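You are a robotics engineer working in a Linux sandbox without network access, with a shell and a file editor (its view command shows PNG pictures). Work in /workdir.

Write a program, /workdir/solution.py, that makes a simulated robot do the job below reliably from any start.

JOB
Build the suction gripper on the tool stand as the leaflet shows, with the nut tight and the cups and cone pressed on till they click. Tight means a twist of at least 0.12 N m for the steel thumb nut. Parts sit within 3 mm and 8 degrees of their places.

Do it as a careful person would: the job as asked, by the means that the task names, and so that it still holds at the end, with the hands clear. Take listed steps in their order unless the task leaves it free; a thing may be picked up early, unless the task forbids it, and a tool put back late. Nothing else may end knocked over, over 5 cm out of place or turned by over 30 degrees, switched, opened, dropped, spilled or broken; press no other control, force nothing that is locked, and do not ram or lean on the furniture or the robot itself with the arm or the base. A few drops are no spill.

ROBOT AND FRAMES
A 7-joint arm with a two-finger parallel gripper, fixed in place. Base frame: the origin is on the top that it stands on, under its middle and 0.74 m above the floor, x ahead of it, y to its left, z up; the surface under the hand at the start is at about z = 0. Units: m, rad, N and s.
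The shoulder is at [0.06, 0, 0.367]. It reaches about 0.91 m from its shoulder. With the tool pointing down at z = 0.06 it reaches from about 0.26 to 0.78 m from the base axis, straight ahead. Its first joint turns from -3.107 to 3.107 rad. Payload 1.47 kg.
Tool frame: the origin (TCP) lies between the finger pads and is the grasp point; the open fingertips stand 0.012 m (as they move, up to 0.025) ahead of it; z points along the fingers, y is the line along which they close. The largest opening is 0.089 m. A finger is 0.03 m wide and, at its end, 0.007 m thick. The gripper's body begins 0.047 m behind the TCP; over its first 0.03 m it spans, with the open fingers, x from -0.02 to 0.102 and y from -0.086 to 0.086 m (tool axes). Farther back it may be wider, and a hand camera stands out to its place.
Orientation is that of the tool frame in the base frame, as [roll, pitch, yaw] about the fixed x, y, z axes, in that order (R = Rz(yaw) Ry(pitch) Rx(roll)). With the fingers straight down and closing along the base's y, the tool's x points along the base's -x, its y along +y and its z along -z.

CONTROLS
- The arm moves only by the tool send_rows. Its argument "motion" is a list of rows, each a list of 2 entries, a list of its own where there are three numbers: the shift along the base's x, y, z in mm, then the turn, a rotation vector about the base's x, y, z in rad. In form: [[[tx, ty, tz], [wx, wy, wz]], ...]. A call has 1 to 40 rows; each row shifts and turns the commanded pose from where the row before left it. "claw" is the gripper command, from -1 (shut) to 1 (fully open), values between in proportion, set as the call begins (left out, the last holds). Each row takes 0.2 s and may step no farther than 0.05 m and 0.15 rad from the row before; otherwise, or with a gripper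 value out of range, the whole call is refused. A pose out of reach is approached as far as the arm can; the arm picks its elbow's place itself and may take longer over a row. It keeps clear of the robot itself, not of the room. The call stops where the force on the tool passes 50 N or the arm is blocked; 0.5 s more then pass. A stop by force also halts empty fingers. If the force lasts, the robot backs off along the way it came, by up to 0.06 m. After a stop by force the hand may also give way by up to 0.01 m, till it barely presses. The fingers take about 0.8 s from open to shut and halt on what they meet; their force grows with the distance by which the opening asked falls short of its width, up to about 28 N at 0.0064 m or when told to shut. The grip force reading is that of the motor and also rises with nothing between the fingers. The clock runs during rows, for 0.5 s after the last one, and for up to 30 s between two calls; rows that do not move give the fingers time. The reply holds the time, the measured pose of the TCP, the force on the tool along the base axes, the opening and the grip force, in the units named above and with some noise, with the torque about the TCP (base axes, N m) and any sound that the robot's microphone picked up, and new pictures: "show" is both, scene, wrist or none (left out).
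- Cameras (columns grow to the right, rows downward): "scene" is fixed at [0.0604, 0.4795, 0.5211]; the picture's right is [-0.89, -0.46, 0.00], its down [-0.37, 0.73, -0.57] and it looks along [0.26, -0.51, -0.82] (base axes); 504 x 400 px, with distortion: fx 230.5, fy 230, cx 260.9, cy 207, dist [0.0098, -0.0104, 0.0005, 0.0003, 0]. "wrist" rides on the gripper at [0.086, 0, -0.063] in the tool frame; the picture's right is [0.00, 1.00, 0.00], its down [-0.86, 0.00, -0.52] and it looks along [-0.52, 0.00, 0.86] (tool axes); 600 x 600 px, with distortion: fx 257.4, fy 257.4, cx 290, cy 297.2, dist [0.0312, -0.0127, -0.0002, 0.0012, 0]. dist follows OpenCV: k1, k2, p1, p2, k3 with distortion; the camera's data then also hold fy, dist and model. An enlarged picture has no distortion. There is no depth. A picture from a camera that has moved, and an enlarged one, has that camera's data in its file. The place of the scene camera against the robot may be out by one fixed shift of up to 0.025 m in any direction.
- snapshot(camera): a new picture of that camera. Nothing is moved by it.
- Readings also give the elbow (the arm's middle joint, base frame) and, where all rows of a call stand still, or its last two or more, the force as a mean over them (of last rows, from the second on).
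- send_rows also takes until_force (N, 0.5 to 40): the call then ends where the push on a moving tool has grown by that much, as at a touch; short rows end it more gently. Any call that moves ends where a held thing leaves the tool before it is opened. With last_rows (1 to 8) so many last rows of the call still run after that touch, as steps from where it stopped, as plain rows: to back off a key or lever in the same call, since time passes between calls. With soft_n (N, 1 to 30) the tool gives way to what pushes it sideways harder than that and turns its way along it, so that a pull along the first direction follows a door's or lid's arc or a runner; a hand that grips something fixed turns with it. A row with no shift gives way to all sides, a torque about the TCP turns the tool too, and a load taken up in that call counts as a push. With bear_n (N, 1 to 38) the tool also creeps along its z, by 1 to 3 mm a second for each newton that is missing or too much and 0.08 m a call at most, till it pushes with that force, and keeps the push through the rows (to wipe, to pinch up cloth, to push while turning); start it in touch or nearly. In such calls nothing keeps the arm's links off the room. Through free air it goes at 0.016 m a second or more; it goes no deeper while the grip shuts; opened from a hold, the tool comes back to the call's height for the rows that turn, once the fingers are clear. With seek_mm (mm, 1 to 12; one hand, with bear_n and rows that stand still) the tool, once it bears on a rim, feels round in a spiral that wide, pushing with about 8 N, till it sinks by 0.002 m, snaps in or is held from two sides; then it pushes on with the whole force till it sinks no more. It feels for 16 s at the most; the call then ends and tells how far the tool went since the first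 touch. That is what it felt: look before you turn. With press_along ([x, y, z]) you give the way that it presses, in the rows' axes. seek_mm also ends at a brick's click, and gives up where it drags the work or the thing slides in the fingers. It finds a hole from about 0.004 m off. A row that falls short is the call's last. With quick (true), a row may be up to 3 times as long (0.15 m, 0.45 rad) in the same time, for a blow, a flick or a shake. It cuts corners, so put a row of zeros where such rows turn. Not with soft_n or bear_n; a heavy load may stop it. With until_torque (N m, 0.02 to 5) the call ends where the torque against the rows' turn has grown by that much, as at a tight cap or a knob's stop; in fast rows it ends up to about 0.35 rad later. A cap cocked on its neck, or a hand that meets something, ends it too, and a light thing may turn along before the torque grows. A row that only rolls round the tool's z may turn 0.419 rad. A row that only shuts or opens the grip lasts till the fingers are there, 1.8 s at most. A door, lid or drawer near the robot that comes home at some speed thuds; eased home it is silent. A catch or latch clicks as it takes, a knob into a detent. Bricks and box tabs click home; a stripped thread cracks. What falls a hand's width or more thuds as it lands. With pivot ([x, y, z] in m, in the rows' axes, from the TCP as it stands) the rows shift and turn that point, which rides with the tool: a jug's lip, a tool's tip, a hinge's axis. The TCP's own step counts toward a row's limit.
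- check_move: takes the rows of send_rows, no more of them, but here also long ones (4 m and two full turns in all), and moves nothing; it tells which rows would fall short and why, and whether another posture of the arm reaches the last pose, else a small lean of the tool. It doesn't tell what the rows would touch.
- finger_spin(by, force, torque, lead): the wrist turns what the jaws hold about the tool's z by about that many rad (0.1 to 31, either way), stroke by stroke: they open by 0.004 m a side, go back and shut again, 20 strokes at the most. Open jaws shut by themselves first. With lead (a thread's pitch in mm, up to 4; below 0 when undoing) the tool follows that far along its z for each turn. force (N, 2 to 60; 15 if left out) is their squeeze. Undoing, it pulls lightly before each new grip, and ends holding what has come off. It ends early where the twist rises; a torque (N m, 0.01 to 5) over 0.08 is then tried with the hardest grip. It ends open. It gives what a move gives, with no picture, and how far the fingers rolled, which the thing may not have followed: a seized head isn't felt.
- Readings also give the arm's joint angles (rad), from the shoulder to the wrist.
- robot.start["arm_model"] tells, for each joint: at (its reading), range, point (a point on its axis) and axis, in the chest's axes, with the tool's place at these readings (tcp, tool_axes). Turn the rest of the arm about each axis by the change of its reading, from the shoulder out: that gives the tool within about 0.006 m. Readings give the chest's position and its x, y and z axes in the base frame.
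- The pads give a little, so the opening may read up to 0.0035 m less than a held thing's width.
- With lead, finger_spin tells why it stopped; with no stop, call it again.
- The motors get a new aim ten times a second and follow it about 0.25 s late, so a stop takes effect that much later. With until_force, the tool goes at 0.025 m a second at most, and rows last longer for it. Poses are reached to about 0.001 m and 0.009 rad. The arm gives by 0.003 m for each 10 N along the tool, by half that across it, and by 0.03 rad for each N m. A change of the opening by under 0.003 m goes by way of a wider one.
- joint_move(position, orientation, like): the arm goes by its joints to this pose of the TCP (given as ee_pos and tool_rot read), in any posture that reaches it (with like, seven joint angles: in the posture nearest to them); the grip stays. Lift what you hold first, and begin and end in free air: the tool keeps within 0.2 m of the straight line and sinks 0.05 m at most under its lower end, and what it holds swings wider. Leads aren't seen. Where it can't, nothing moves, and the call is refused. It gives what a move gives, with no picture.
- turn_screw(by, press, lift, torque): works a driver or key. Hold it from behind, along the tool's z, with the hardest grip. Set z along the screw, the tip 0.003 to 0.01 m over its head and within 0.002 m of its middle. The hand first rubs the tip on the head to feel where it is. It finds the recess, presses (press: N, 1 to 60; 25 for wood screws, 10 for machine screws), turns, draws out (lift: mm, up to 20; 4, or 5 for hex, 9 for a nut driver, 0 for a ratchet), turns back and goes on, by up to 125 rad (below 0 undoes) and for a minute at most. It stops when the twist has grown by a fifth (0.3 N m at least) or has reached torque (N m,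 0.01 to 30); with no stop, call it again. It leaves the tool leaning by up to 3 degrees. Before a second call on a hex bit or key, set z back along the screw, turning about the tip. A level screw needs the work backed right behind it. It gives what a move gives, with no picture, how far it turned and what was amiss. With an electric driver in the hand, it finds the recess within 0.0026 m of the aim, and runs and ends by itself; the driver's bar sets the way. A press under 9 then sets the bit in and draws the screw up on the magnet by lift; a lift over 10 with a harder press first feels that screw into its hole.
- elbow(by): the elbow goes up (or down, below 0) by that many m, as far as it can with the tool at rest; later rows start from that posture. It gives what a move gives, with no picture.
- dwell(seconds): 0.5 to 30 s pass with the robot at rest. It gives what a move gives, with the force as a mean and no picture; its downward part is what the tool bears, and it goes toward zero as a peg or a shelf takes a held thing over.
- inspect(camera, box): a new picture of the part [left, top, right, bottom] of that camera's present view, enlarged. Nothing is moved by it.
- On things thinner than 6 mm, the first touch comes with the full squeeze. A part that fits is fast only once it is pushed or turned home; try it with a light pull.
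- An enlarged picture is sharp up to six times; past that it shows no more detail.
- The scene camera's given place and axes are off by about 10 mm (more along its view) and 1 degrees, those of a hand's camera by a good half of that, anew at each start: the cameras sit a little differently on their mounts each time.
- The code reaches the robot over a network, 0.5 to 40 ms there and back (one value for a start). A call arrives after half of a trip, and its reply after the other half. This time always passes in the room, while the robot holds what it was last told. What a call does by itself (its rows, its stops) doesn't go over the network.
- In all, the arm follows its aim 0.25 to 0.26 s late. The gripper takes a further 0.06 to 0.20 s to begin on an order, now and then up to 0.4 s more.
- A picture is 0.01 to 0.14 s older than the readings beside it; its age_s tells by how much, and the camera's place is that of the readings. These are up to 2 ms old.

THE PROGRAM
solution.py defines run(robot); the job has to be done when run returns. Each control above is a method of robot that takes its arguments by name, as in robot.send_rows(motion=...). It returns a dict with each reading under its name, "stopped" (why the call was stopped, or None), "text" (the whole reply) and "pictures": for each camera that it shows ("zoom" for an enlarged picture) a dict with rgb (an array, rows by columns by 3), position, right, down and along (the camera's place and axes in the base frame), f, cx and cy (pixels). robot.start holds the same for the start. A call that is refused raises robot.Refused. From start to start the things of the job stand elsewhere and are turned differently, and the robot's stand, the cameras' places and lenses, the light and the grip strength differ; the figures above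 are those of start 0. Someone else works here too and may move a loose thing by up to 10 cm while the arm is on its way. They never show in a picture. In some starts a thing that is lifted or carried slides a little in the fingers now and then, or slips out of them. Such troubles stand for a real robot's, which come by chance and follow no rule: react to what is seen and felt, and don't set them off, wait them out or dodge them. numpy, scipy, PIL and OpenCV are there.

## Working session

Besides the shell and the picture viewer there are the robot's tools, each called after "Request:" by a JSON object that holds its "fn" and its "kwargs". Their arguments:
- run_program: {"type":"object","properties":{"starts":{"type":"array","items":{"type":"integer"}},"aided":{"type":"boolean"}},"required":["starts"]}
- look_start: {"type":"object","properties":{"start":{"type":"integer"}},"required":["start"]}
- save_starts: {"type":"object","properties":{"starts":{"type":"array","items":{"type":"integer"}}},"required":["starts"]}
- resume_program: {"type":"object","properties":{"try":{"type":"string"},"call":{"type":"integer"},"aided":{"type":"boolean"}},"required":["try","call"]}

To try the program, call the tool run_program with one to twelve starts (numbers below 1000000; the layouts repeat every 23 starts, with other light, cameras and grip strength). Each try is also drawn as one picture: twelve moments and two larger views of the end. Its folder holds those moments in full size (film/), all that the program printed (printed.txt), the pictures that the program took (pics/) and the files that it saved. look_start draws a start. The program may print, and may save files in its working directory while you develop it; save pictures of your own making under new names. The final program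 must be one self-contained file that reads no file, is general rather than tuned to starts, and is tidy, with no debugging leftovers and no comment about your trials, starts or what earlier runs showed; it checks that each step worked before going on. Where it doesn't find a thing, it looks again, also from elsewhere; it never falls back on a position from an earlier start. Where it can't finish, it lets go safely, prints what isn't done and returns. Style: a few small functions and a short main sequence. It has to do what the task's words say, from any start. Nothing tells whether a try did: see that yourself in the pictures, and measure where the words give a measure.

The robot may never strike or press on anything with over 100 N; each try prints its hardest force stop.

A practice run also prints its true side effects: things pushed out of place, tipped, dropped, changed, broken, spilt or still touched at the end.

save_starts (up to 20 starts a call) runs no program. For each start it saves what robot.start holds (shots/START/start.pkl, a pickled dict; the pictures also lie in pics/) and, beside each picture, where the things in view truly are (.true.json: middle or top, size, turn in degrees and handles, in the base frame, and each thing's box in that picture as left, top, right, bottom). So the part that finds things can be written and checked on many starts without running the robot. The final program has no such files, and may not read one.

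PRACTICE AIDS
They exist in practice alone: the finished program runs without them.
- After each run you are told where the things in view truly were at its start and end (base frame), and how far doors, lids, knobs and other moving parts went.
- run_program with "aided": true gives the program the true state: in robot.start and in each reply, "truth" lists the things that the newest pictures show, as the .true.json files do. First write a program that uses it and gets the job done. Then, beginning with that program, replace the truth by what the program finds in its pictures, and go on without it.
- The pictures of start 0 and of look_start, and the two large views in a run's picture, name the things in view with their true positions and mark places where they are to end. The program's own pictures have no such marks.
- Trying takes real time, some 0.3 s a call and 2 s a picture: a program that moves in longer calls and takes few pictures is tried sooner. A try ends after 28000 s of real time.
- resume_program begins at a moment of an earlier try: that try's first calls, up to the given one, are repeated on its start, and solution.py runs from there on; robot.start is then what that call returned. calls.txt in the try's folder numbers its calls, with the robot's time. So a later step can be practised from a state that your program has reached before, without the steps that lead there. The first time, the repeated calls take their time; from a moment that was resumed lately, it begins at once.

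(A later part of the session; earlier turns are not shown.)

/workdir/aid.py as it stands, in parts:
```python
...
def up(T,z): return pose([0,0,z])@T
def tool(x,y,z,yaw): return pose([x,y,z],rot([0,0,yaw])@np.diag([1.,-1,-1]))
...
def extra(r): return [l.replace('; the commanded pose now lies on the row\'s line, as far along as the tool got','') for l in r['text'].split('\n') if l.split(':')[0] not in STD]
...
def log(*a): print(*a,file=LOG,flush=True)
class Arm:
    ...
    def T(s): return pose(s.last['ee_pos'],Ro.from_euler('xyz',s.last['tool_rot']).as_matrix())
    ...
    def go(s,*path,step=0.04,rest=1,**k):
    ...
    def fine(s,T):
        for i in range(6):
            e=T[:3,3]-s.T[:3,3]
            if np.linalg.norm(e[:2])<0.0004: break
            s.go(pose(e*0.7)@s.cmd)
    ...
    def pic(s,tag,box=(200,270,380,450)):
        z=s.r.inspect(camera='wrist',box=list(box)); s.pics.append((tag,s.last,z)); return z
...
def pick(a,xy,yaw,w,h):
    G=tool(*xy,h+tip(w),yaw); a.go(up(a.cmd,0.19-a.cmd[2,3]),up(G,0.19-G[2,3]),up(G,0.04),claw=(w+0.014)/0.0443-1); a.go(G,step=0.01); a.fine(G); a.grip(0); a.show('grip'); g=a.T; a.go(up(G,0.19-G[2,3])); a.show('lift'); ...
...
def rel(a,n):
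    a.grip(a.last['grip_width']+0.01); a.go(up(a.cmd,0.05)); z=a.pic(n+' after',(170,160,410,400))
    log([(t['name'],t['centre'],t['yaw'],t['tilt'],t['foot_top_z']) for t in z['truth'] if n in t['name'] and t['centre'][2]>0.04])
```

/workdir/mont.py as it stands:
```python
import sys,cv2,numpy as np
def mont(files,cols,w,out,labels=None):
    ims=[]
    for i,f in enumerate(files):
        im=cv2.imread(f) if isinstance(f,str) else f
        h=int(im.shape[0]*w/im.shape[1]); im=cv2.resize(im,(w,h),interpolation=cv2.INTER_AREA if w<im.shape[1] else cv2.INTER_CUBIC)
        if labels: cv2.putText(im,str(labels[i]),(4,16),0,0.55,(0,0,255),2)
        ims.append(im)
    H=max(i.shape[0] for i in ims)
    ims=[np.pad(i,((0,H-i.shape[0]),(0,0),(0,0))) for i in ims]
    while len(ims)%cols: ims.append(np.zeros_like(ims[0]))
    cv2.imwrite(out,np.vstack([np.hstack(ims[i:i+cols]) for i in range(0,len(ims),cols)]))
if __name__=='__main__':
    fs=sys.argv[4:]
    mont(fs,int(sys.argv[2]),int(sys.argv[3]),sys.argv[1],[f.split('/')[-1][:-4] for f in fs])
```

```bash
cd /workdir && cat vis0.py && cat geo.py && cat base.py && sed -n 60,200p runs/011_start3/calls.txt | cut -c1-150
```

```text
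import numpy as np, cv2
from scipy.spatial import ConvexHull
from scipy.spatial.transform import Rotation as Ro
def rot(v): return cv2.Rodrigues(np.asarray(v,float))[0]
def pose(p=(0,0,0),R=np.eye(3)):
    T=np.eye(4); T[:3,:3]=R; T[:3,3]=p; return T
def twist(x): return pose(x[:3],rot(x[3:]))
def apply(T,P): return np.asarray(P)@T[:3,:3].T+T[:3,3]
inv=np.linalg.inv
def lathe(*profile,x=0,y=0,n=40):
    a=np.arange(n)*2*np.pi/n
    return np.vstack([np.c_[x+r*np.cos(a),y+r*np.sin(a),np.full(n,z)] for r,z in profile])/1000
def block(*profile,x=0,y=0):
    return np.array([[x+i*a,y+j*b,z] for a,b,z in profile for i,j in((1,1),(-1,1),(-1,-1),(1,-1))])/1000
def four(P): return [P@rot([0,0,k*np.pi/2]) for k in range(4)]
class Shape:
    def __init__(s,solids,rims=(),light=False):
        s.solids=solids; s.rims=list(rims); s.V=np.vstack(solids+s.rims)
        if light: return
        s.first=np.cumsum([0]+[len(p) for p in solids+s.rims])
        s.faces=[np.unique(ConvexHull(p).equations.round(6),axis=0) for p in solids]
    def hidden(s,P,eye,own):
        out=np.zeros(len(P),bool)
        for k,F in enumerate(s.faces):
            a=P@F[:,:3].T+F[:,3]+np.where(own<len(s.solids),-0.0001,0.0002)[:,None]; b=F[:,:3]@eye+F[:,3]
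            t=a/(a-b+1e-12)
            hit=np.where(a>b,t,0).max(1).clip(0)<np.where(a<b,t,1).min(1)
            out|=hit&(own!=k)
        return out
    def edges(s,Tco):
        """Tco: object in camera"""
        C=apply(Tco,s.V); uv=(C[:,:2]/C[:,2:]*1000).astype(np.float32); eye=inv(Tco)[:3,3]
        I,J,Tt,own=[],[],[],[]
        for k in range(len(s.first)-1):
            idx=np.arange(s.first[k],s.first[k+1])
            if k<len(s.solids): idx=idx[cv2.convexHull(uv[idx],returnPoints=False).ravel()]
            elif eye[2]<s.V[idx[0],2]: continue
            nxt=np.roll(idx,-1); L=np.linalg.norm(s.V[nxt]-s.V[idx],axis=1); cum=np.r_[0,np.cumsum(L)]
            at=np.arange(0.0004,cum[-1],0.001); seg=np.searchsorted(cum,at)-1
            I+=[idx[seg]];J+=[nxt[seg]];Tt+=[(at-cum[seg])/L[seg]];own+=[np.full(len(at),k)]
        I,J,Tt,own=map(np.concatenate,(I,J,Tt,own))
        ok=~s.hidden(s.V[I]+(s.V[J]-s.V[I])*Tt[:,None],eye,own)
        return I[ok],J[ok],Tt[ok],own[ok]
class View:
    def __init__(s,p):
        s.rgb=p['rgb']; s.f=p['f']; s.c=np.array([p['cx'],p['cy']])-0.5
        s.T0=pose(p['position'],Ro.from_matrix(np.c_[p['right'],p['down'],p['along']]).as_matrix())
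        s.lab=cv2.GaussianBlur(cv2.cvtColor(s.rgb.astype(np.float32)/255,cv2.COLOR_RGB2Lab),(0,0),0.8)*np.float32([1,2,2])
    def px(s,C): return C[...,:2]/C[...,2:]*s.f+s.c
    def search(s,uv,n,reach):
        k=np.arange(-int(reach*2.5)-2,int(reach*2.5)+3)
        t=n[:,::-1]*[1,-1]; prof=0
        for o in(-1.5,0,1.5):
            g=(uv[:,None]+n[:,None]*k[None,:,None]+o*t[:,None]).astype(np.float32)
            prof=prof+cv2.remap(s.lab,g[...,0],g[...,1],cv2.INTER_LINEAR,borderMode=cv2.BORDER_REPLICATE)/3
        G=np.linalg.norm(prof[:,2:]-prof[:,:-2],axis=2); k=k[2:-2]
        a,b,c=G[:,:-2],G[:,1:-1],G[:,2:]
        sc=np.where((b>=a)&(b>c),b/(b+10),0)*np.exp(-0.5*(k/reach)**2)
        j=sc.argmax(1); i=np.arange(len(j)); a,b,c=a[i,j],b[i,j],c[i,j]
        return k[j]+np.clip(0.5*(a-c)/(a-2*b+c-1e-9),-.5,.5), b*b/(b*b+36)*(sc[i,j]>0)
from vis0 import *
import pickle,sys
from mont import mont
D=dict(
stand=dict(hx=60,hy=60,t=10,sx=48,sy=48,sr=5,sz=12.5,sh=2.4,cr=20,cz=35,p=8,pz=44,ch=1.3),
adapter=dict(r=25,h=20,b=1.2,s=9,sz=41,ch=1.5,ur=4,uz=71),
cross=dict(t=8,w=10,L=80,px=80,hub=18,hole=10.5,bx=52,br=7.5,bz=21,bh=4.4,bi=3.3,pr=4,pz=50,pi=2),
manifold=dict(r=28,h=13,hole=10.5,hx=21,hr=4.4),
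cone=dict(r=8,h=14,tr=2,tz=27),
nut=dict(r=12,h=14,z=3,cr=9,hr=5.2),
bridge=dict(l=21,w=6,z=12,h=27,b=1.5,px=15.5,pr=3),
sleeve=dict(r=8,h=26,hr=5.5),
cup=dict(r=8,h=13,r1=12,z1=17,r2=12.5,z2=22,r3=13.5,z3=29))
def rbox(l,w,z0,z1,b):
    d=[(1,0,0),(0,1,0),(0,0,1),(1,1,0),(1,0,1),(0,1,1),(1,1,1)]; d=np.array(d)/np.linalg.norm(d,axis=1)[:,None]
    P=np.array([l,w,(z1-z0)/2])-b+b*d
    return (np.vstack([P*[i,j,k] for i in(1,-1) for j in(1,-1) for k in(1,-1)])+[0,0,(z0+z1)/2])/1000
def build(n,d,light=False):
    class O: pass
    o=O(); o.__dict__.update(d)
    if n=='stand': S=[rbox(o.hx,o.hy,0,o.t,1.2),lathe((o.cr,o.t),(o.cr,o.cz-1),(o.cr-1,o.cz)),block((o.p,o.p,o.cz),(o.p,o.p,o.pz-o.ch),(o.p-o.ch,o.p-o.ch,o.pz))]+[lathe((o.sr,o.t),(o.sr,o.sz-.5),(o.sr-.5,o.sz),x=i*o.sx,y=j*o.sy) for i in(1,-1) for j in(1,-1)]; R=[lathe((o.sh,o.sz),x=i*o.sx,y=j*o.sy) for i in(1,-1) for j in(1,-1)]
    if n=='adapter': S=[lathe((o.r,0),(o.r,o.h-o.b),(o.r-o.b,o.h)),block((o.s,o.s,o.h),(o.s,o.s,o.sz-o.ch),(o.s-o.ch,o.s-o.ch,o.sz)),lathe((o.ur,o.sz),(o.ur,o.uz-1.5),(o.ur-1.5,o.uz))];R=[]
    if n=='cross':
        arm=np.vstack([lathe((o.w,0),(o.w,o.t),x=i*o.L) for i in(1,-1)])
        S=four(arm)[:2]+[block((o.hub,o.hub,0),(o.hub,o.hub,o.t))]+four(lathe((o.br,o.t),(o.br,o.bz),x=o.bx))+four(lathe((o.pr,o.t),(o.pr,o.pz-1.5),(o.pr-1.5,o.pz),x=o.px))
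        R=[block((o.hole,o.hole,o.t))]+four(lathe((o.bh,o.bz),x=o.bx))+four(lathe((o.pi,o.pz),x=o.px))
    if n=='manifold': S=[lathe((o.r,0),(o.r,o.h))];R=[block((o.hole,o.hole,o.h)),lathe((o.r,o.h))]+four(lathe((o.hr,o.h),x=o.hx))
    if n=='cone': S=[lathe((o.r,0),(o.r,o.h),(o.tr,o.tz))];R=[]
    if n=='nut': S=[lathe((o.r,o.z),(o.r,o.h)),lathe((o.cr,0),(o.cr,o.z))];R=[lathe((o.hr,o.h)),lathe((o.r,o.h))]
    if n=='bridge': S=[rbox(o.l,o.w,o.z,o.h,o.b)]+[lathe((o.pr-1,0),(o.pr,1),(o.pr,o.z),x=i*o.px) for i in(1,-1)];R=[]
    if n=='sleeve': S=[lathe((o.r,0),(o.r,o.h))];R=[lathe((o.hr,o.h)),lathe((o.r,o.h))]
    if n=='cup': S=[lathe((o.r,0),(o.r,o.h)),lathe((o.r,o.h),(o.r1,o.z1-.5),(o.r1,o.z1+.5),(8,o.z1+2.5)),lathe((8,o.z2-2.5),(o.r2,o.z2-.5),(o.r2,o.z2+.5),(8,o.z2+2.5)),lathe((8,o.z2+2.5),(o.r3,o.z3-1),(o.r3,o.z3))];R=[]
    return Shape(S,R,light)
def bundle(views,poses,mount,sched,freeze=(),zfree=()):
  names=list(poses)
  for reach,dims in sched:
    keys=[(n,k) for n in names for k in D[n] if dims and (n,k) not in freeze]
    N=6+4*len(names)+len(keys); H=np.eye(N)*1e-3; g=np.zeros(N); stats={}
    for n in names:
      S=build(n,D[n]); dV={k:(build(n,{**D[n],k:D[n][k]+0.01},True).V-S.V)*100 for m,k in keys if m==n}
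      for v in views[n]:
        Tco=inv(v.T0@mount)@poses[n]; I,J,t,own=S.edges(Tco); pt=lambda V:V[I]+(V[J]-V[I])*t[:,None]
        P=pt(S.V); C=apply(Tco,P); uv=v.px(C); tan=v.px(apply(Tco,S.V[J]))-v.px(apply(Tco,S.V[I])); nr=tan[:,::-1]*[1,-1]/(np.linalg.norm(tan,axis=1)[:,None]+1e-9)
        sc=v.f/C[:,2].mean()/1000
        e,w=v.search(uv,nr,max(1.2,reach*sc)); w=w*((uv>3)&(uv<596)).all(1)*np.where(P[:,2]<0.0015,0.2,1); e=e/sc; w=w/(1+(e/(reach*0.6))**2)
        Jm=np.zeros((len(P),N)); f=lambda C2:((v.px(C2)-uv)*nr).sum(1)/sc*100
        for i in range(6): Jm[:,i]=f(apply(inv(twist(np.eye(6)[i]*(1e-5 if i<3 else 1e-4))),C))
        for j,i in enumerate((0,1,5,2)):
            if i!=2 or n in zfree: Jm[:,6+4*names.index(n)+j]=f(apply(Tco@twist(np.eye(6)[i]*(1e-5 if i<3 else 1e-4)),P))
        for k in dV: Jm[:,6+4*len(names)+keys.index((n,k))]=f(apply(Tco,P+pt(dV[k])/100))
        H+=Jm.T@(Jm*w[:,None]); g+=Jm.T@(w*e); stats.setdefault(n,[]).append(round(float(np.median(abs(e))),2)); v.uv=uv
    x=np.linalg.solve(H+np.eye(N)*0.5,g)
    mount=mount@twist(x[:6]*[1e-3,1e-3,1e-3,1e-2,1e-2,1e-2])
    for i,n in enumerate(names): y=x[6+4*i:10+4*i]; poses[n]=poses[n]@twist([y[0]*1e-3,y[1]*1e-3,y[3]*1e-3,0,0,y[2]*1e-2])
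    for i,(n,k) in enumerate(keys): D[n][k]+=x[6+4*len(names)+i]
  print(stats); print('mount',np.round(mount[:3,3]*1000,2),np.round(cv2.Rodrigues(mount[:3,:3])[0].ravel()*1000,1))
  return mount
def draw(vs,out,cols=6,w=320):
    ims=[]
    for v in vs:
        lo=v.uv.min(0);hi=v.uv.max(0); c=(lo+hi)/2; h=(hi-lo).max()/2*1.15; k=w/2/h
        im=cv2.warpAffine(v.rgb[...,::-1].copy(),np.array([[k,0,w/2-c[0]*k],[0,k,w/2-c[1]*k]]),(w,w),flags=cv2.INTER_CUBIC)
        for u in (v.uv-c)*k+w/2: cv2.circle(im,tuple(np.round(u*16).astype(int)),10,(255,0,255),-1,cv2.LINE_AA,4)
        ims.append(im[::-1,::-1].copy())
    mont(ims,cols,w,out)
if __name__=='__main__':
    o=pickle.load(open('runs/007_start3/parts.pkl','rb'))
    views={}
    for n,el,r,z in o: views.setdefault(n.split()[-1],[]).append(View(z['pictures']['zoom']))
    P=dict(adapter=(.573,-.138,162),manifold=(.675,-.093,-79),cone=(.635,-.29,0),nut=(.567,.011,0),sleeve=(.367,.094,0),bridge=(.52,.04,30))
    mk=lambda x,y,a:pose([x,y,0],rot([0,0,np.radians(a)]))
    poses={n:mk(*p) for n,p in P.items()}
    mount=bundle(views,poses,np.eye(4),[(r,0) for r in(6,6,6,5,4,4,3,3,2,2,1,1,.5,.5)])
    poses.update(cup=mk(.468,.11,0),cross=mk(.408,-.214,36))
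    # stand from clicked screws
    v=views['stand'][1]; T=v.T0@mount
    pts=[]
    for u in np.array([(204,118),(16,243),(179,420),(372,253),(207,97),(415,260)]):
        d=T[:3,:3]@np.r_[(599-u*600/480-v.c)/v.f,1]; pts.append(T[:3,3]+d*(0.012-T[2,3])/d[2])
    pts=np.array(pts); c=pts[:4].mean(0); print(pts,c,np.linalg.norm(pts[:4]-np.roll(pts[:4],1,0),axis=1),np.linalg.norm(pts-c,axis=1))
    e=pts[1]-pts[0]; poses['stand']=mk(c[0],c[1],np.degrees(np.arctan2(e[1],e[0])))
    pickle.dump((poses,mount),open('geo0.pkl','wb'))
    bundle(views,poses,mount,[(1,0)])
    draw([v for n in views for v in (views[n][1],views[n][-1])],'view/a.png')
import numpy as np, cv2, pickle, time
from scipy.spatial.transform import Rotation as Ro
DOWN=np.diag([-1.,1,-1])
def Rz(a): return Ro.from_rotvec([0,0,a]).as_matrix()
def Rv(v): return Ro.from_rotvec(v).as_matrix()
class Arm:
    def __init__(s,robot):
        s.r=robot; s.last=robot.start; s.sync()
    def sync(s):
        s.p=np.array(s.last['ee_pos']); s.R=Ro.from_euler('xyz',s.last['tool_rot']).as_matrix()
    def pose(s): return np.array(s.last['ee_pos']),Ro.from_euler('xyz',s.last['tool_rot']).as_matrix()
    def rows(s,p,R,step=0.045,turn=0.14):
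        d=np.array(p)-s.p; w=Ro.from_matrix(R@s.R.T).as_rotvec()
        n=int(max(1,np.ceil(np.linalg.norm(d)/step),np.ceil(np.linalg.norm(w)/turn)))
        return [[list(d*1000/n),list(w/n)]]*n
    def go(s,p,R=None,step=0.045,turn=0.14,**k):
        R=s.R if R is None else R
        s.last=s.r.send_rows(motion=s.rows(p,R,step,turn),**k)
        s.p=np.array(p,float); s.R=R
        if s.last['stopped']: print('STOP',s.last['stopped']); s.sync()
        return s.last
    def jm(s,p,R,**k):
        s.last=s.r.joint_move(position=list(map(float,p)),orientation=list(Ro.from_matrix(R).as_euler('xyz')),**k); s.sync(); return s.last
CAM=np.array([0.086,0,-0.0635]); AL=np.array([-0.517,0,0.856])
def lookpose(target,yaw,dist,elev):
    """camera looks at target; yaw = horizontal heading of view; elev = angle below the horizon"""
    R=Rz(yaw)@Rv([0,elev-np.radians(58.9),0])@DOWN
    a=R@AL
    return np.array(target)-a*dist-R@CAM,R
def proj(c,P):
    d=np.array(P)-c['position']; z=d@c['along']
    return np.array([c['cx']+c['f']*(d@c['right'])/z,c['cy']+c['f']*(d@c['down'])/z])
class Kin:
    def __init__(s,start):
        m=start['arm_model']; c=np.array([0,0,0.367])
        s.at=np.array(m['at']); s.lo,s.hi=np.array(m['range']).T
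        s.pt=np.array(m['point'])+c; s.ax=np.array(m['axis']); s.ax/=np.linalg.norm(s.ax,axis=1)[:,None]
        s.tcp=np.array(m['tcp'])+c; s.R0=Ro.from_matrix(np.array(m['tool_axes']).T).as_matrix()
    def fk(s,q):
        R=np.eye(3); t=np.zeros(3); P=[];A=[]
        for i in range(7):
            P.append(R@s.pt[i]+t); A.append(R@s.ax[i])
            Ri=cv2.Rodrigues(s.ax[i]*(q[i]-s.at[i]))[0]
            t=t+R@(s.pt[i]-Ri@s.pt[i]); R=R@Ri
        return R@s.tcp+t,R@s.R0,np.array(P),np.array(A)
    def ik(s,p,R,q=None):
        p=np.array(p)
        if q is None:
            az=np.arctan2(p[1],p[0]-0.06); yaw=np.arctan2(R[0,1],-R[1,1])
            q=np.array([az,0.2,0,1.8,0,1.1,np.clip((az-yaw+np.pi)%(2*np.pi)-np.pi,-2.9,2.9)])
        q=np.array(q,float); W=np.array([1,1,0.3,1,1,1,1])
        for it in range(80):
            t,Rt,P,A=s.fk(q)
            e=np.r_[p-t,0.3*cv2.Rodrigues(R@Rt.T)[0].ravel()]
            if np.abs(e).max()<2e-4: return q
            J=np.vstack([np.cross(A,t-P).T,0.3*A.T])*W
            dq=W*(J.T@np.linalg.solve(J@J.T+1e-4*np.eye(6),e))
            q=np.clip(q+dq*min(1,0.4/np.abs(dq).max()),s.lo+0.05,s.hi-0.05)
STD=('clock','ee_pos','tool_rot','wrist_force','wrist_torque','grip_width','finger_force','joint angles','elbow','chest position','chest axes',"joints allow a turn about the tool's z of")
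def extra(r): return [l for l in r['text'].split('\n') if l.split(':')[0] not in STD]
60 86.4 s send_rows
61 87.9 s send_rows
62 89.4 s send_rows
63 91.7 s send_rows
64 92.6 s send_rows
65 92.6 s inspect
66 103.5 s send_rows
67 163.8 s finger_spin
68 163.8 s inspect
69 232.2 s finger_spin
70 232.2 s inspect
71 253.9 s finger_spin
72 253.9 s inspect
73 255.2 s send_rows
74 256.3 s send_rows
75 256.3 s inspect
76 258.8 s send_rows
77 260.3 s send_rows
78 261.2 s send_rows
79 262.1 s send_rows
80 263.1 s send_rows
81 264.0 s send_rows
82 264.9 s send_rows
83 265.8 s send_rows
84 267.3 s send_rows
85 268.8 s send_rows
86 270.7 s send_rows
87 271.6 s send_rows
88 272.5 s send_rows
89 273.4 s send_rows
90 274.3 s send_rows
91 275.2 s send_rows
92 276.1 s send_rows
93 276.1 s inspect
94 294.2 s send_rows
95 296.1 s send_rows
96 297.2 s send_rows
97 297.2 s inspect
98 301.0 s send_rows
99 302.5 s send_rows
100 303.4 s send_rows
101 304.3 s send_rows
102 305.8 s send_rows
103 307.3 s send_rows
104 310.0 s send_rows
105 310.9 s send_rows
106 311.8 s send_rows
107 311.8 s inspect
108 329.7 s send_rows
109 331.4 s send_rows
110 332.5 s send_rows
111 332.5 s inspect
112 336.4 s send_rows
113 337.9 s send_rows
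114 338.9 s send_rows
115 340.4 s send_rows
116 341.9 s send_rows
117 344.4 s send_rows
118 345.3 s send_rows
119 346.2 s send_rows
120 347.1 s send_rows
121 348.0 s send_rows
122 348.9 s send_rows
123 349.8 s send_rows
124 349.8 s inspect
125 361.7 s send_rows
126 363.2 s send_rows
127 364.3 s send_rows
128 364.3 s inspect
129 368.4 s send_rows
130 369.9 s send_rows
131 370.8 s send_rows
132 371.7 s send_rows
133 372.6 s send_rows
134 373.5 s send_rows
135 374.4 s send_rows
136 375.4 s send_rows
137 376.9 s send_rows
138 378.4 s send_rows
139 381.9 s send_rows
140 382.8 s send_rows
141 383.7 s send_rows
142 384.6 s send_rows
143 385.5 s send_rows
144 385.5 s inspect
145 404.4 s send_rows
146 405.5 s send_rows
147 406.6 s send_rows
148 407.7 s send_rows
149 408.8 s send_rows
150 411.1 s send_rows
151 412.2 s send_rows
152 412.2 s inspect
153 416.1 s send_rows
154 417.6 s send_rows
155 418.5 s send_rows
156 419.4 s send_rows
157 420.3 s send_rows
158 421.2 s send_rows
159 422.1 s send_rows
160 423.0 s send_rows
161 424.5 s send_rows
162 426.0 s send_rows
163 429.1 s send_rows
164 430.0 s send_rows
165 430.9 s send_rows
166 431.8 s send_rows
167 432.7 s send_rows
168 433.6 s send_rows
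169 433.6 s inspect
170 447.1 s send_rows
171 448.2 s send_rows
172 449.3 s send_rows
173 450.4 s send_rows
174 451.5 s send_rows
175 453.5 s send_rows
176 454.6 s send_rows
177 454.6 s inspect
```

View /workdir/start0/pics/000_wrist.png

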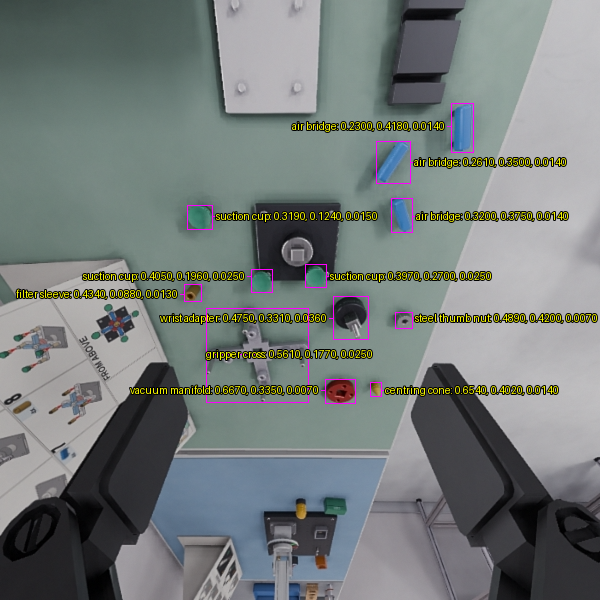

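```bash
cd /workdir && ls view runs/011_start3 runs/011_start3/film && cut -c1-420 runs/011_start3/log.txt
```

```text
runs/011_start3:
calls.txt
film
film.png
log.txt
pics
pics.pkl
printed.txt
solution.py

runs/011_start3/film:
00_0s.png
01_18s.png
02_29s.png
03_46s.png
04_64s.png
05_78s.png
06_104s.png
07_232s.png
08_294s.png
09_347s.png
10_404s.png
11_455s.png

view:
a.png
b.png
nut foot 86.7 103.5 [0.3559, -0.0125, 0.1171] [0.9, -0.2, -0.7] [0.03, -0.01, -0.01] 0.0236 28.1 ['mean force: [-0.1, -0.34, 3.24]', 'the tool went since the first touch: [-0.0031, -0.0006, 0.0003]', 'stopped in row 2: it sank and bears again, or is held from two sides; the commanded pose is now the measured one']
spin foot 84.6 163.8 [0.3589, -0.0119, 0.115] [0.4, 0.0, 0.0] [-0.02, 0.01, 0.03] 0.0358 0.0 ['mean force: [0.13, -0.1, -0.06]', 'fingers rolled: 18.5', 'strokes: 7']
[('wrist adapter', [0.359, -0.012, 0.07], 133.0, 0), ('gripper cross', [0.359, -0.012, 0.081], 43.0, 0), ('vacuum manifold', [0.359, -0.013, 0.073], -47.0, 0), ('steel thumb nut', [0.359, -0.012, 0.09], -12.0, 0)] [-0.187, -0.049, 0.154, 2.876, 0.021, 0.291, 2.751]
spin foot 81.0 232.2 [0.3569, -0.0121, 0.1114] [0.0, -0.5, 0.1] [0.01, 0.02, -0.02] 0.0358 0.1 ['mean force: [0.41, 0.07, 0.01]', 'fingers rolled: 18.85', 'strokes: 7']
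[('wrist adapter', [0.359, -0.012, 0.07], 133.0, 0), ('gripper cross', [0.359, -0.012, 0.081], 43.0, 0), ('vacuum manifold', [0.359, -0.012, 0.073], -47.0, 0), ('steel thumb nut', [0.359, -0.012, 0.087], -11.0, 0)] [-0.169, -0.035, 0.133, 2.878, -0.012, 0.283, 2.791]
spin foot 81.2 253.9 [0.3582, -0.0126, 0.1116] [0.0, 1.1, -0.1] [0.01, 0.05, 0.02] 0.0358 0.1 ['mean force: [0.23, -0.2, -0.12]', 'fingers rolled: 0.838', 'strokes: 2', 'stopped: the twist at the wrist rose to the torque asked for']
[('wrist adapter', [0.359, -0.012, 0.07], 133.0, 0), ('gripper cross', [0.359, -0.012, 0.081], 43.0, 0), ('vacuum manifold', [0.359, -0.012, 0.073], -47.0, 0), ('steel thumb nut', [0.359, -0.012, 0.086], -60.0, 0)] [-0.031, -0.033, -0.01, 2.876, -0.024, 0.278, -0.293]
[('steel thumb nut', [0.359, -0.012, 0.086], -60.0, 0, [0.079, 0.093])]
grip 267.3 [0.5193, 0.041, 0.0396] [-0.1, -0.9, 0.4] [0.03, 0.0, -0.01] 0.0121 28.3 ['mean force: [0.1, 0.06, 0.41]']
lift 268.8 [0.5182, 0.0415, 0.1894] [0.1, -0.4, -0.3] [-0.01, 0.02, 0.02] 0.0121 28.3 []
hover 276.1 [0.385, 0.0125, 0.1218] [-0.4, -0.6, -0.4] [0.02, -0.01, 0.04] 0.0121 28.0 []
seek -0.2 294.2 [0.3864, 0.0113, 0.1074] [-1.5, 6.6, 6.6] [0.15, 0.13, -0.07] 0.0121 28.2 ['mean force: [-0.62, 0.88, 7.53]', 'the tool went since the first touch: [0.0011, -0.0017, 0.0002]']
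[('air bridge', [0.386, 0.012, 0.082], 44.0, 0, [0.068, 0.095])]
grip 305.8 [0.404, 0.242, 0.0403] [0.6, 0.6, -0.6] [0.02, 0.03, 0.02] 0.0118 27.7 ['mean force: [0.25, 0.02, -0.08]']
lift 307.3 [0.4065, 0.242, 0.188] [0.0, 0.3, 0.0] [-0.03, -0.02, 0.0] 0.0118 27.6 []
hover 311.8 [0.3844, -0.0381, 0.1216] [-0.5, 0.4, 0.2] [-0.01, 0.03, -0.01] 0.0118 28.2 []
seek -0.9 329.7 [0.3863, -0.0388, 0.1074] [-3.6, 3.6, 7.4] [0.26, 0.28, -0.07] 0.0118 28.0 ['mean force: [-0.84, 0.3, 7.35]', 'the tool went since the first touch: [0.0015, -0.0015, -0.0006]']
[('air bridge', [0.384, 0.013, 0.082], 46.0, 0, [0.068, 0.095]), ('air bridge', [0.385, -0.038, 0.082], -44.0, 0, [0.068, 0.095])]
grip 340.4 [0.3383, 0.2952, 0.0361] [0.2, 0.7, -0.2] [-0.01, -0.02, -0.02] 0.0162 27.8 ['mean force: [0.0, 0.01, -0.15]']
lift 341.9 [0.3371, 0.2911, 0.1872] [0.1, -0.6, -0.5] [-0.05, -0.04, 0.02] 0.0162 28.0 []
hover 349.8 [0.4155, 0.0426, 0.1445] [-0.3, -0.9, -0.8] [-0.01, 0.0, -0.02] 0.0162 27.8 []
seek -36.7 361.7 [0.4241, 0.0528, 0.0654] [0.7, 1.4, 0.1] [0.05, 0.0, 0.0] 0.0162 27.8 ['mean force: [1.2, 1.19, 3.39]', 'the tool went since the first touch: [0.0067, 0.009, -0.0317]']
[]
grip 376.9 [0.0804, 0.3353, 0.037] [0.2, 0.4, 0.4] [0.02, 0.03, 0.02] 0.0267 28.0 ['mean force: [0.29, 0.03, 0.2]']
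lift 378.4 [0.0804, 0.3341, 0.1893] [0.0, 0.0, 0.0] [-0.01, 0.04, -0.01] 0.0267 27.5 []
hover 385.5 [0.4146, 0.043, 0.1463] [-0.5, 0.5, -0.7] [0.0, 0.0, -0.02] 0.0267 28.1 []
seek -17.4 404.4 [0.4171, 0.0422, 0.1126] [-1.0, -0.9, 7.8] [0.03, 0.08, -0.01] 0.0267 28.2 ['mean force: [-0.76, -0.66, 6.98]', 'the tool went since the first touch: [0.0016, -0.0012, -0.0005]']
press 75.2 405.5 [0.4198, 0.0426, 0.1122] [-2.1, -1.3, 14.9] [0.06, 0.07, 0.0] 0.0267 28.0 ['mean force: [-1.28, -0.77, 12.91]']
press 70.5 406.6 [0.4178, 0.0408, 0.1075] [-3.1, -2.7, 13.0] [0.1, 0.03, 0.05] 0.0267 28.0 ['mean force: [-2.17, -2.14, 14.7]']
press 61.3 407.7 [0.4161, 0.041, 0.0983] [-4.0, -3.0, 11.4] [0.17, 0.01, 0.08] 0.0262 27.8 ['mean force: [-4.87, -4.24, 13.7]']
press 57.7 408.8 [0.4197, 0.0379, 0.0947] [-5.9, -10.4, 24.8] [0.07, -0.27, 0.14] 0.0262 27.9 ['mean force: [-5.25, -9.36, 23.15]']
[]
grip 424.5 [0.6355, -0.2897, 0.0283] [0.6, 0.0, 0.5] [0.01, -0.01, 0.0] 0.0163 28.0 ['mean force: [0.05, -0.23, 0.18]']
lift 426.0 [0.6331, -0.2839, 0.1773] [0.3, 0.0, 0.1] [-0.01, -0.01, -0.01] 0.0163 27.6 []
hover 433.6 [0.3591, -0.0123, 0.1366] [0.6, -0.4, -0.2] [0.0, 0.0, 0.0] 0.0163 28.3 []
seek -47.9 447.1 [0.3601, -0.0129, 0.0734] [0.4, -1.0, -0.8] [0.02, 0.01, -0.03] 0.0163 28.2 ['mean force: [-0.85, -0.41, 5.73]', 'the tool went since the first touch: [0.0002, -0.0011, -0.0384]', 'stopped in row 2: it sank and bears again, or is held from two sides; the commanded pose is now the measured one']
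press 44.6 448.2 [0.3605, -0.0129, 0.0729] [-4.9, 0.2, 14.5] [-0.02, 0.09, 0.0] 0.0163 27.4 ['mean force: [-4.95, 0.15, 14.88]']
press 44.0 449.3 [0.3609, -0.0129, 0.0723] [-4.7, 0.5, 17.4] [-0.03, 0.14, 0.01] 0.0163 28.2 ['mean force: [-5.36, 0.17, 18.5]']
press 41.7 450.4 [0.3613, -0.0131, 0.07] [-6.5, -1.0, 23.4] [-0.11, 0.11, -0.02] 0.0163 28.2 ['mean force: [-4.91, 0.07, 21.43]']
press 41.7 451.5 [0.3614, -0.0131, 0.07] [-7.8, -0.2, 30.0] [-0.1, 0.18, -0.05] 0.0163 28.2 ['mean force: [-7.83, 0.03, 29.47]']
[('centring cone', [0.36, -0.013, 0.059], -136.0, 0, [0.045, 0.072])]
```

```bash
cd /workdir && ls runs/002_start1/pics runs/004_start11/pics runs/005_start3/pics | head -80; ls pics
```

```text
runs/002_start1/pics:
000_scene.json
000_scene.png
000_wrist.json
000_wrist.png

runs/004_start11/pics:
000_scene.json
000_scene.png
000_wrist.json
000_wrist.png
001_zoom.json
001_zoom.png
002_zoom.json
002_zoom.png
003_zoom.json
003_zoom.png
004_zoom.json
004_zoom.png
005_zoom.json
005_zoom.png
006_zoom.json
006_zoom.png
007_zoom.json
007_zoom.png
008_zoom.json
008_zoom.png

runs/005_start3/pics:
000_scene.json
000_scene.png
000_wrist.json
000_wrist.png
003_wrist.json
003_wrist.png
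004_zoom.json
004_zoom.png
008_wrist.json
008_wrist.png
009_zoom.json
009_zoom.png
012_wrist.json
012_wrist.png
013_zoom.json
013_zoom.png
017_wrist.json
017_wrist.png
018_zoom.json
018_zoom.png
022_wrist.json
022_wrist.png
023_zoom.json
023_zoom.png
026_wrist.json
026_wrist.png
027_zoom.json
027_zoom.png
031_wrist.json
031_wrist.png
032_zoom.json
032_zoom.png
036_wrist.json
036_wrist.png
037_zoom.json
037_zoom.png
040_wrist.json
040_wrist.png
041_zoom.json
041_zoom.png
045_wrist.json
045_wrist.png
046_zoom.json
046_zoom.png
050_wrist.json
050_wrist.png
051_zoom.json
051_zoom.png
054_wrist.json
054_wrist.png
055_zoom.json
```

View /workdir/runs/011_start3/film.png

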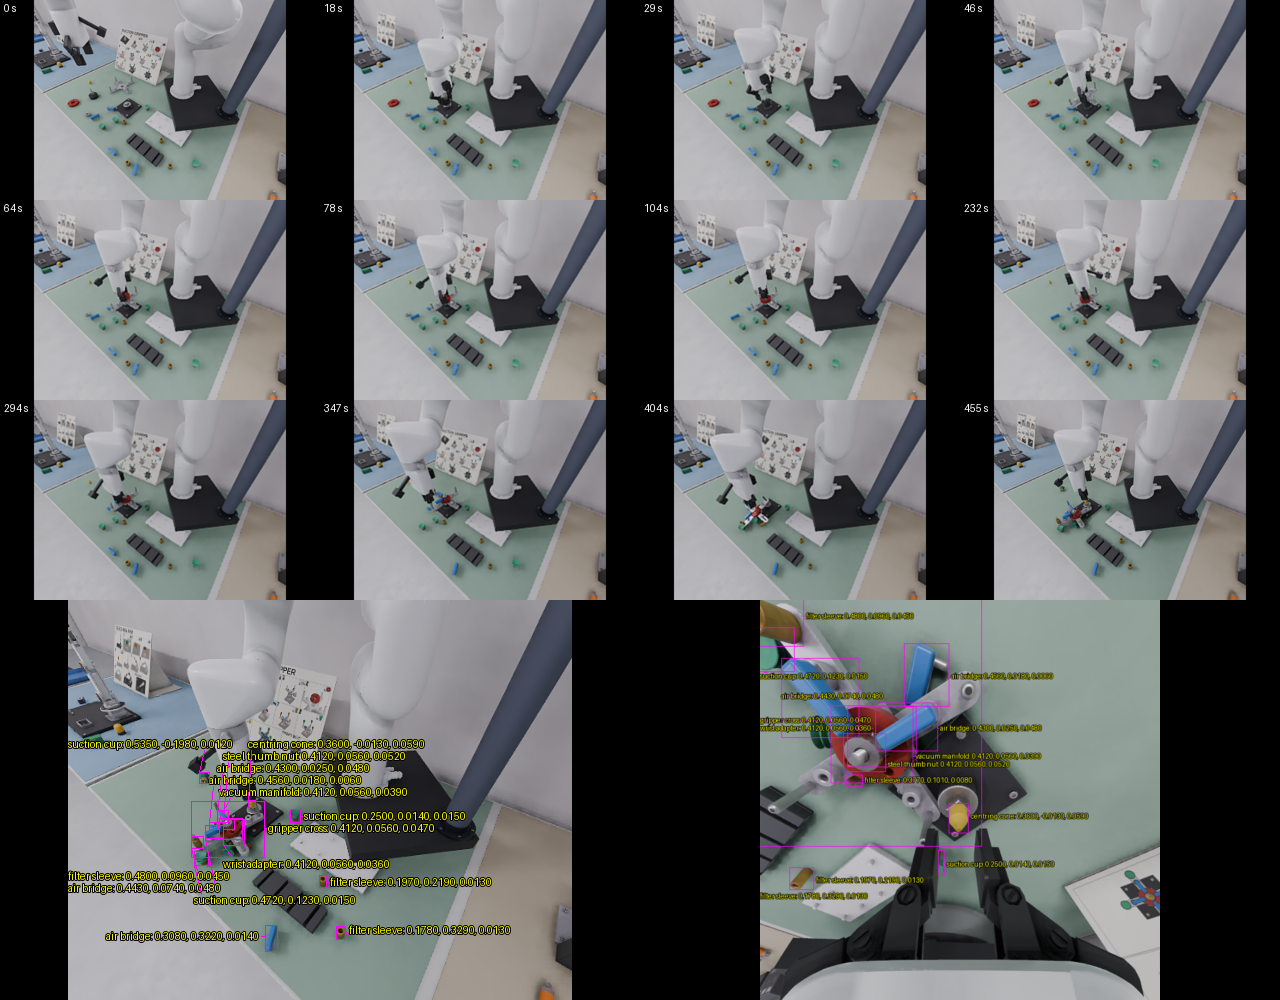

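```bash
cd /workdir && python3 mont.py view/a.png 3 500 runs/004_start11/pics/00[1-6]_zoom.png
```

```text
(no output)
```

View /workdir/view/a.png

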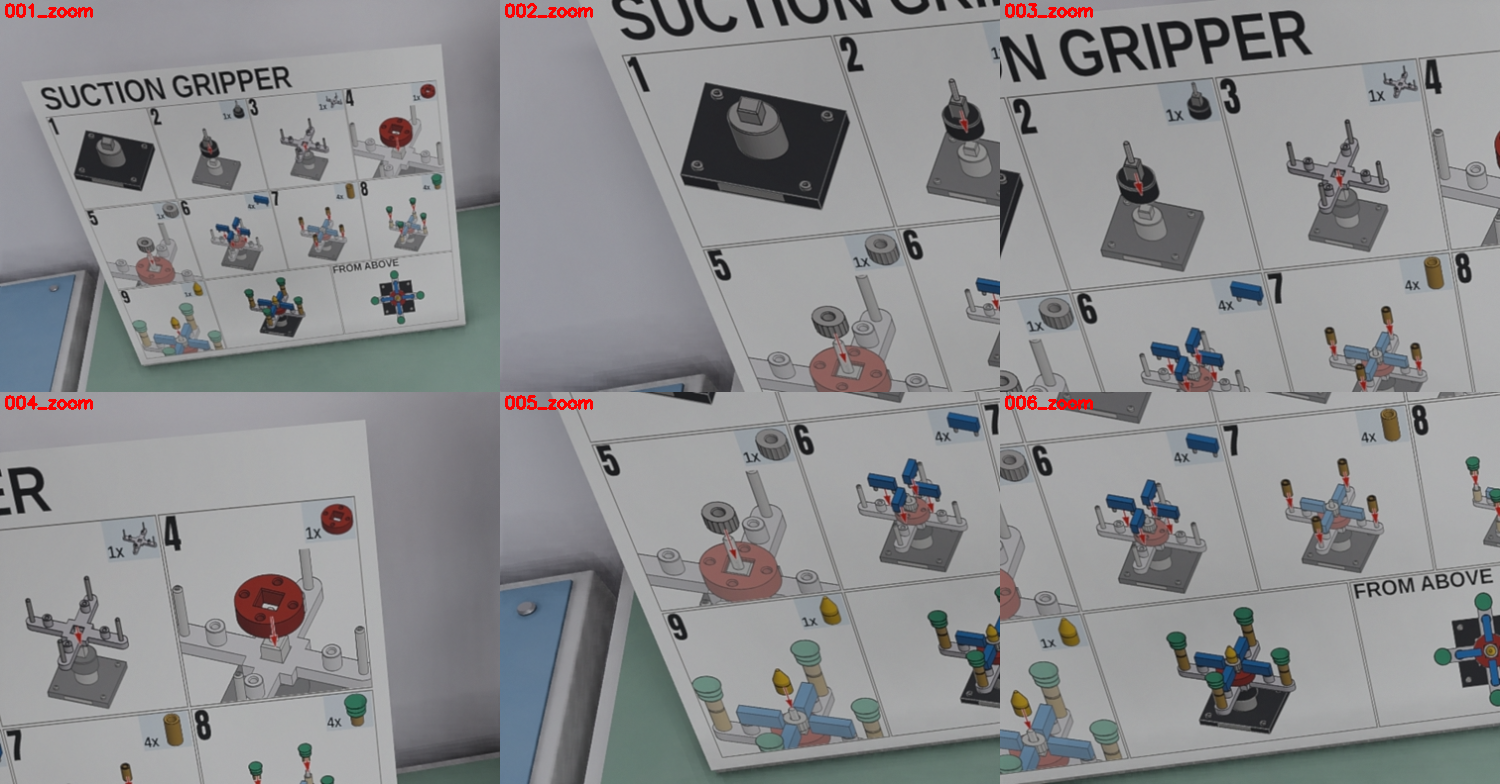

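```bash
cd /workdir && (cat aid.py; cat <<'E'
def st(a,n):
    p=a.pic(n,(150,200,430,480)); log([(t['name'][-6:],t['centre'],t['yaw'],t['tilt'],t['foot_top_z']) for t in p['truth'] if t['centre'][2]>0.04 and (n in t['name'] or 'cross' in t['name'])])
def creep(a,z,end,step,fmax):
    for i in range(40):
        a.go(up(a.cmd,-step),rest=2); r=a.last; log('%.1f cmd %.1f'%((a.T[2,3]-z)*1000,(a.cmd[2,3]-z)*1000),r['ee_pos'],r['wrist_torque'],extra(r))
        if r['wrist_force'][2]>fmax or a.cmd[2,3]-z<end: break
def run(robot):
    a=Arm(robot); q=np.pi/2; rad=np.radians; S=np.array([0.3591,-0.0127])
    d=lambda k,r:S+r*np.array([np.cos(SY+k*q),np.sin(SY+k*q)])
    z=0.0361; st(a,'sleeve'); creep(a,z,0.098,0.002,4); st(a,'sleeve'); creep(a,z,0.075,0.006,4); rel(a,'sleeve')
    z=pick(a,(0.081,0.335),q,0.027,0.012); G=tool(*d(0,0.079),z+0.108,SY); a.go(up(G,0.04),G); a.fine(G); st(a,'cup')
    creep(a,z,0.098,0.001,8); st(a,'cup'); creep(a,z,0.086,0.001,16); st(a,'cup'); rel(a,'cup')
    z=pick(a,(0.6348,-0.2898),0,0.016,0.004); G=tool(*S,z+0.107,0); a.go(up(G,0.05),G); a.fine(G); creep(a,z,0.084,0.001,22); st(a,'cone'); rel(a,'cone')
    pickle.dump(a.pics,open('pics.pkl','wb'))
E
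) > solution.py
```

```text
(no output)
```

Request:
{"fn": "resume_program", "kwargs": {"try": "runs/011_start3", "call": 123, "aided": true}}

```text
start 3: the program ran to its end; ended at 464 s after 104 calls; force stops 0; side effects: none; picture: runs/012_start3/film.png
truly, at the start (base frame, m): wrist adapter middle [0.573, -0.138, 0.036], turned 162.0 degrees; gripper cross middle [0.408, -0.214, 0.025], turned 36.0 degrees; vacuum manifold middle [0.675, -0.093, 0.007], turned -79.0 degrees; filter sleeve middle [0.338, 0.295, 0.013], turned -43.0 degrees; air bridge middle [0.448, -0.006, 0.014], turned 162.0 degrees; filter sleeve middle [0.197, 0.219, 0.013], turned 102.0 degrees; air bridge middle [0.52, 0.04, 0.014], turned 30.0 degrees; filter sleeve middle [0.367, 0.094, 0.013], turned 45.0 degrees; air bridge middle [0.308, 0.322, 0.014], turned 74.0 degrees; filter sleeve middle [0.178, 0.329, 0.013], turned 52.0 degrees; air bridge middle [0.404, 0.242, 0.014], turned -43.0 degrees; steel thumb nut middle [0.567, 0.011, 0.007], turned 8.0 degrees; centring cone middle [0.635, -0.29, 0.014], turned -137.0 degrees; suction cup middle [0.25, 0.014, 0.015], turned 118.0 degrees; suction cup middle [0.081, 0.335, 0.015], turned -154.0 degrees; suction cup middle [0.468, 0.11, 0.015], turned 57.0 degrees
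truly, at the end (base frame, m): wrist adapter middle [0.359, -0.013, 0.07], turned 135.0 degrees; gripper cross middle [0.358, -0.013, 0.081], turned 45.0 degrees; vacuum manifold middle [0.358, -0.013, 0.073], turned -45.0 degrees; filter sleeve middle [0.414, 0.043, 0.079], turned -44.0 degrees; air bridge middle [0.448, -0.006, 0.014], turned 162.0 degrees; filter sleeve middle [0.197, 0.219, 0.013], turned 102.0 degrees; air bridge middle [0.384, 0.012, 0.082], turned 45.0 degrees; filter sleeve middle [0.367, 0.094, 0.013], turned 45.0 degrees; air bridge middle [0.308, 0.322, 0.014], turned 74.0 degrees; filter sleeve middle [0.178, 0.329, 0.013], turned 52.0 degrees; air bridge middle [0.384, -0.038, 0.082], turned -45.0 degrees; steel thumb nut middle [0.359, -0.013, 0.086], turned -58.0 degrees; centring cone middle [0.359, -0.013, 0.108], turned -138.0 degrees; suction cup middle [0.25, 0.014, 0.015], turned 118.0 degrees; suction cup middle [0.414, 0.043, 0.109], turned 163.0 degrees; suction cup middle [0.468, 0.11, 0.015], turned 57.0 degrees
```

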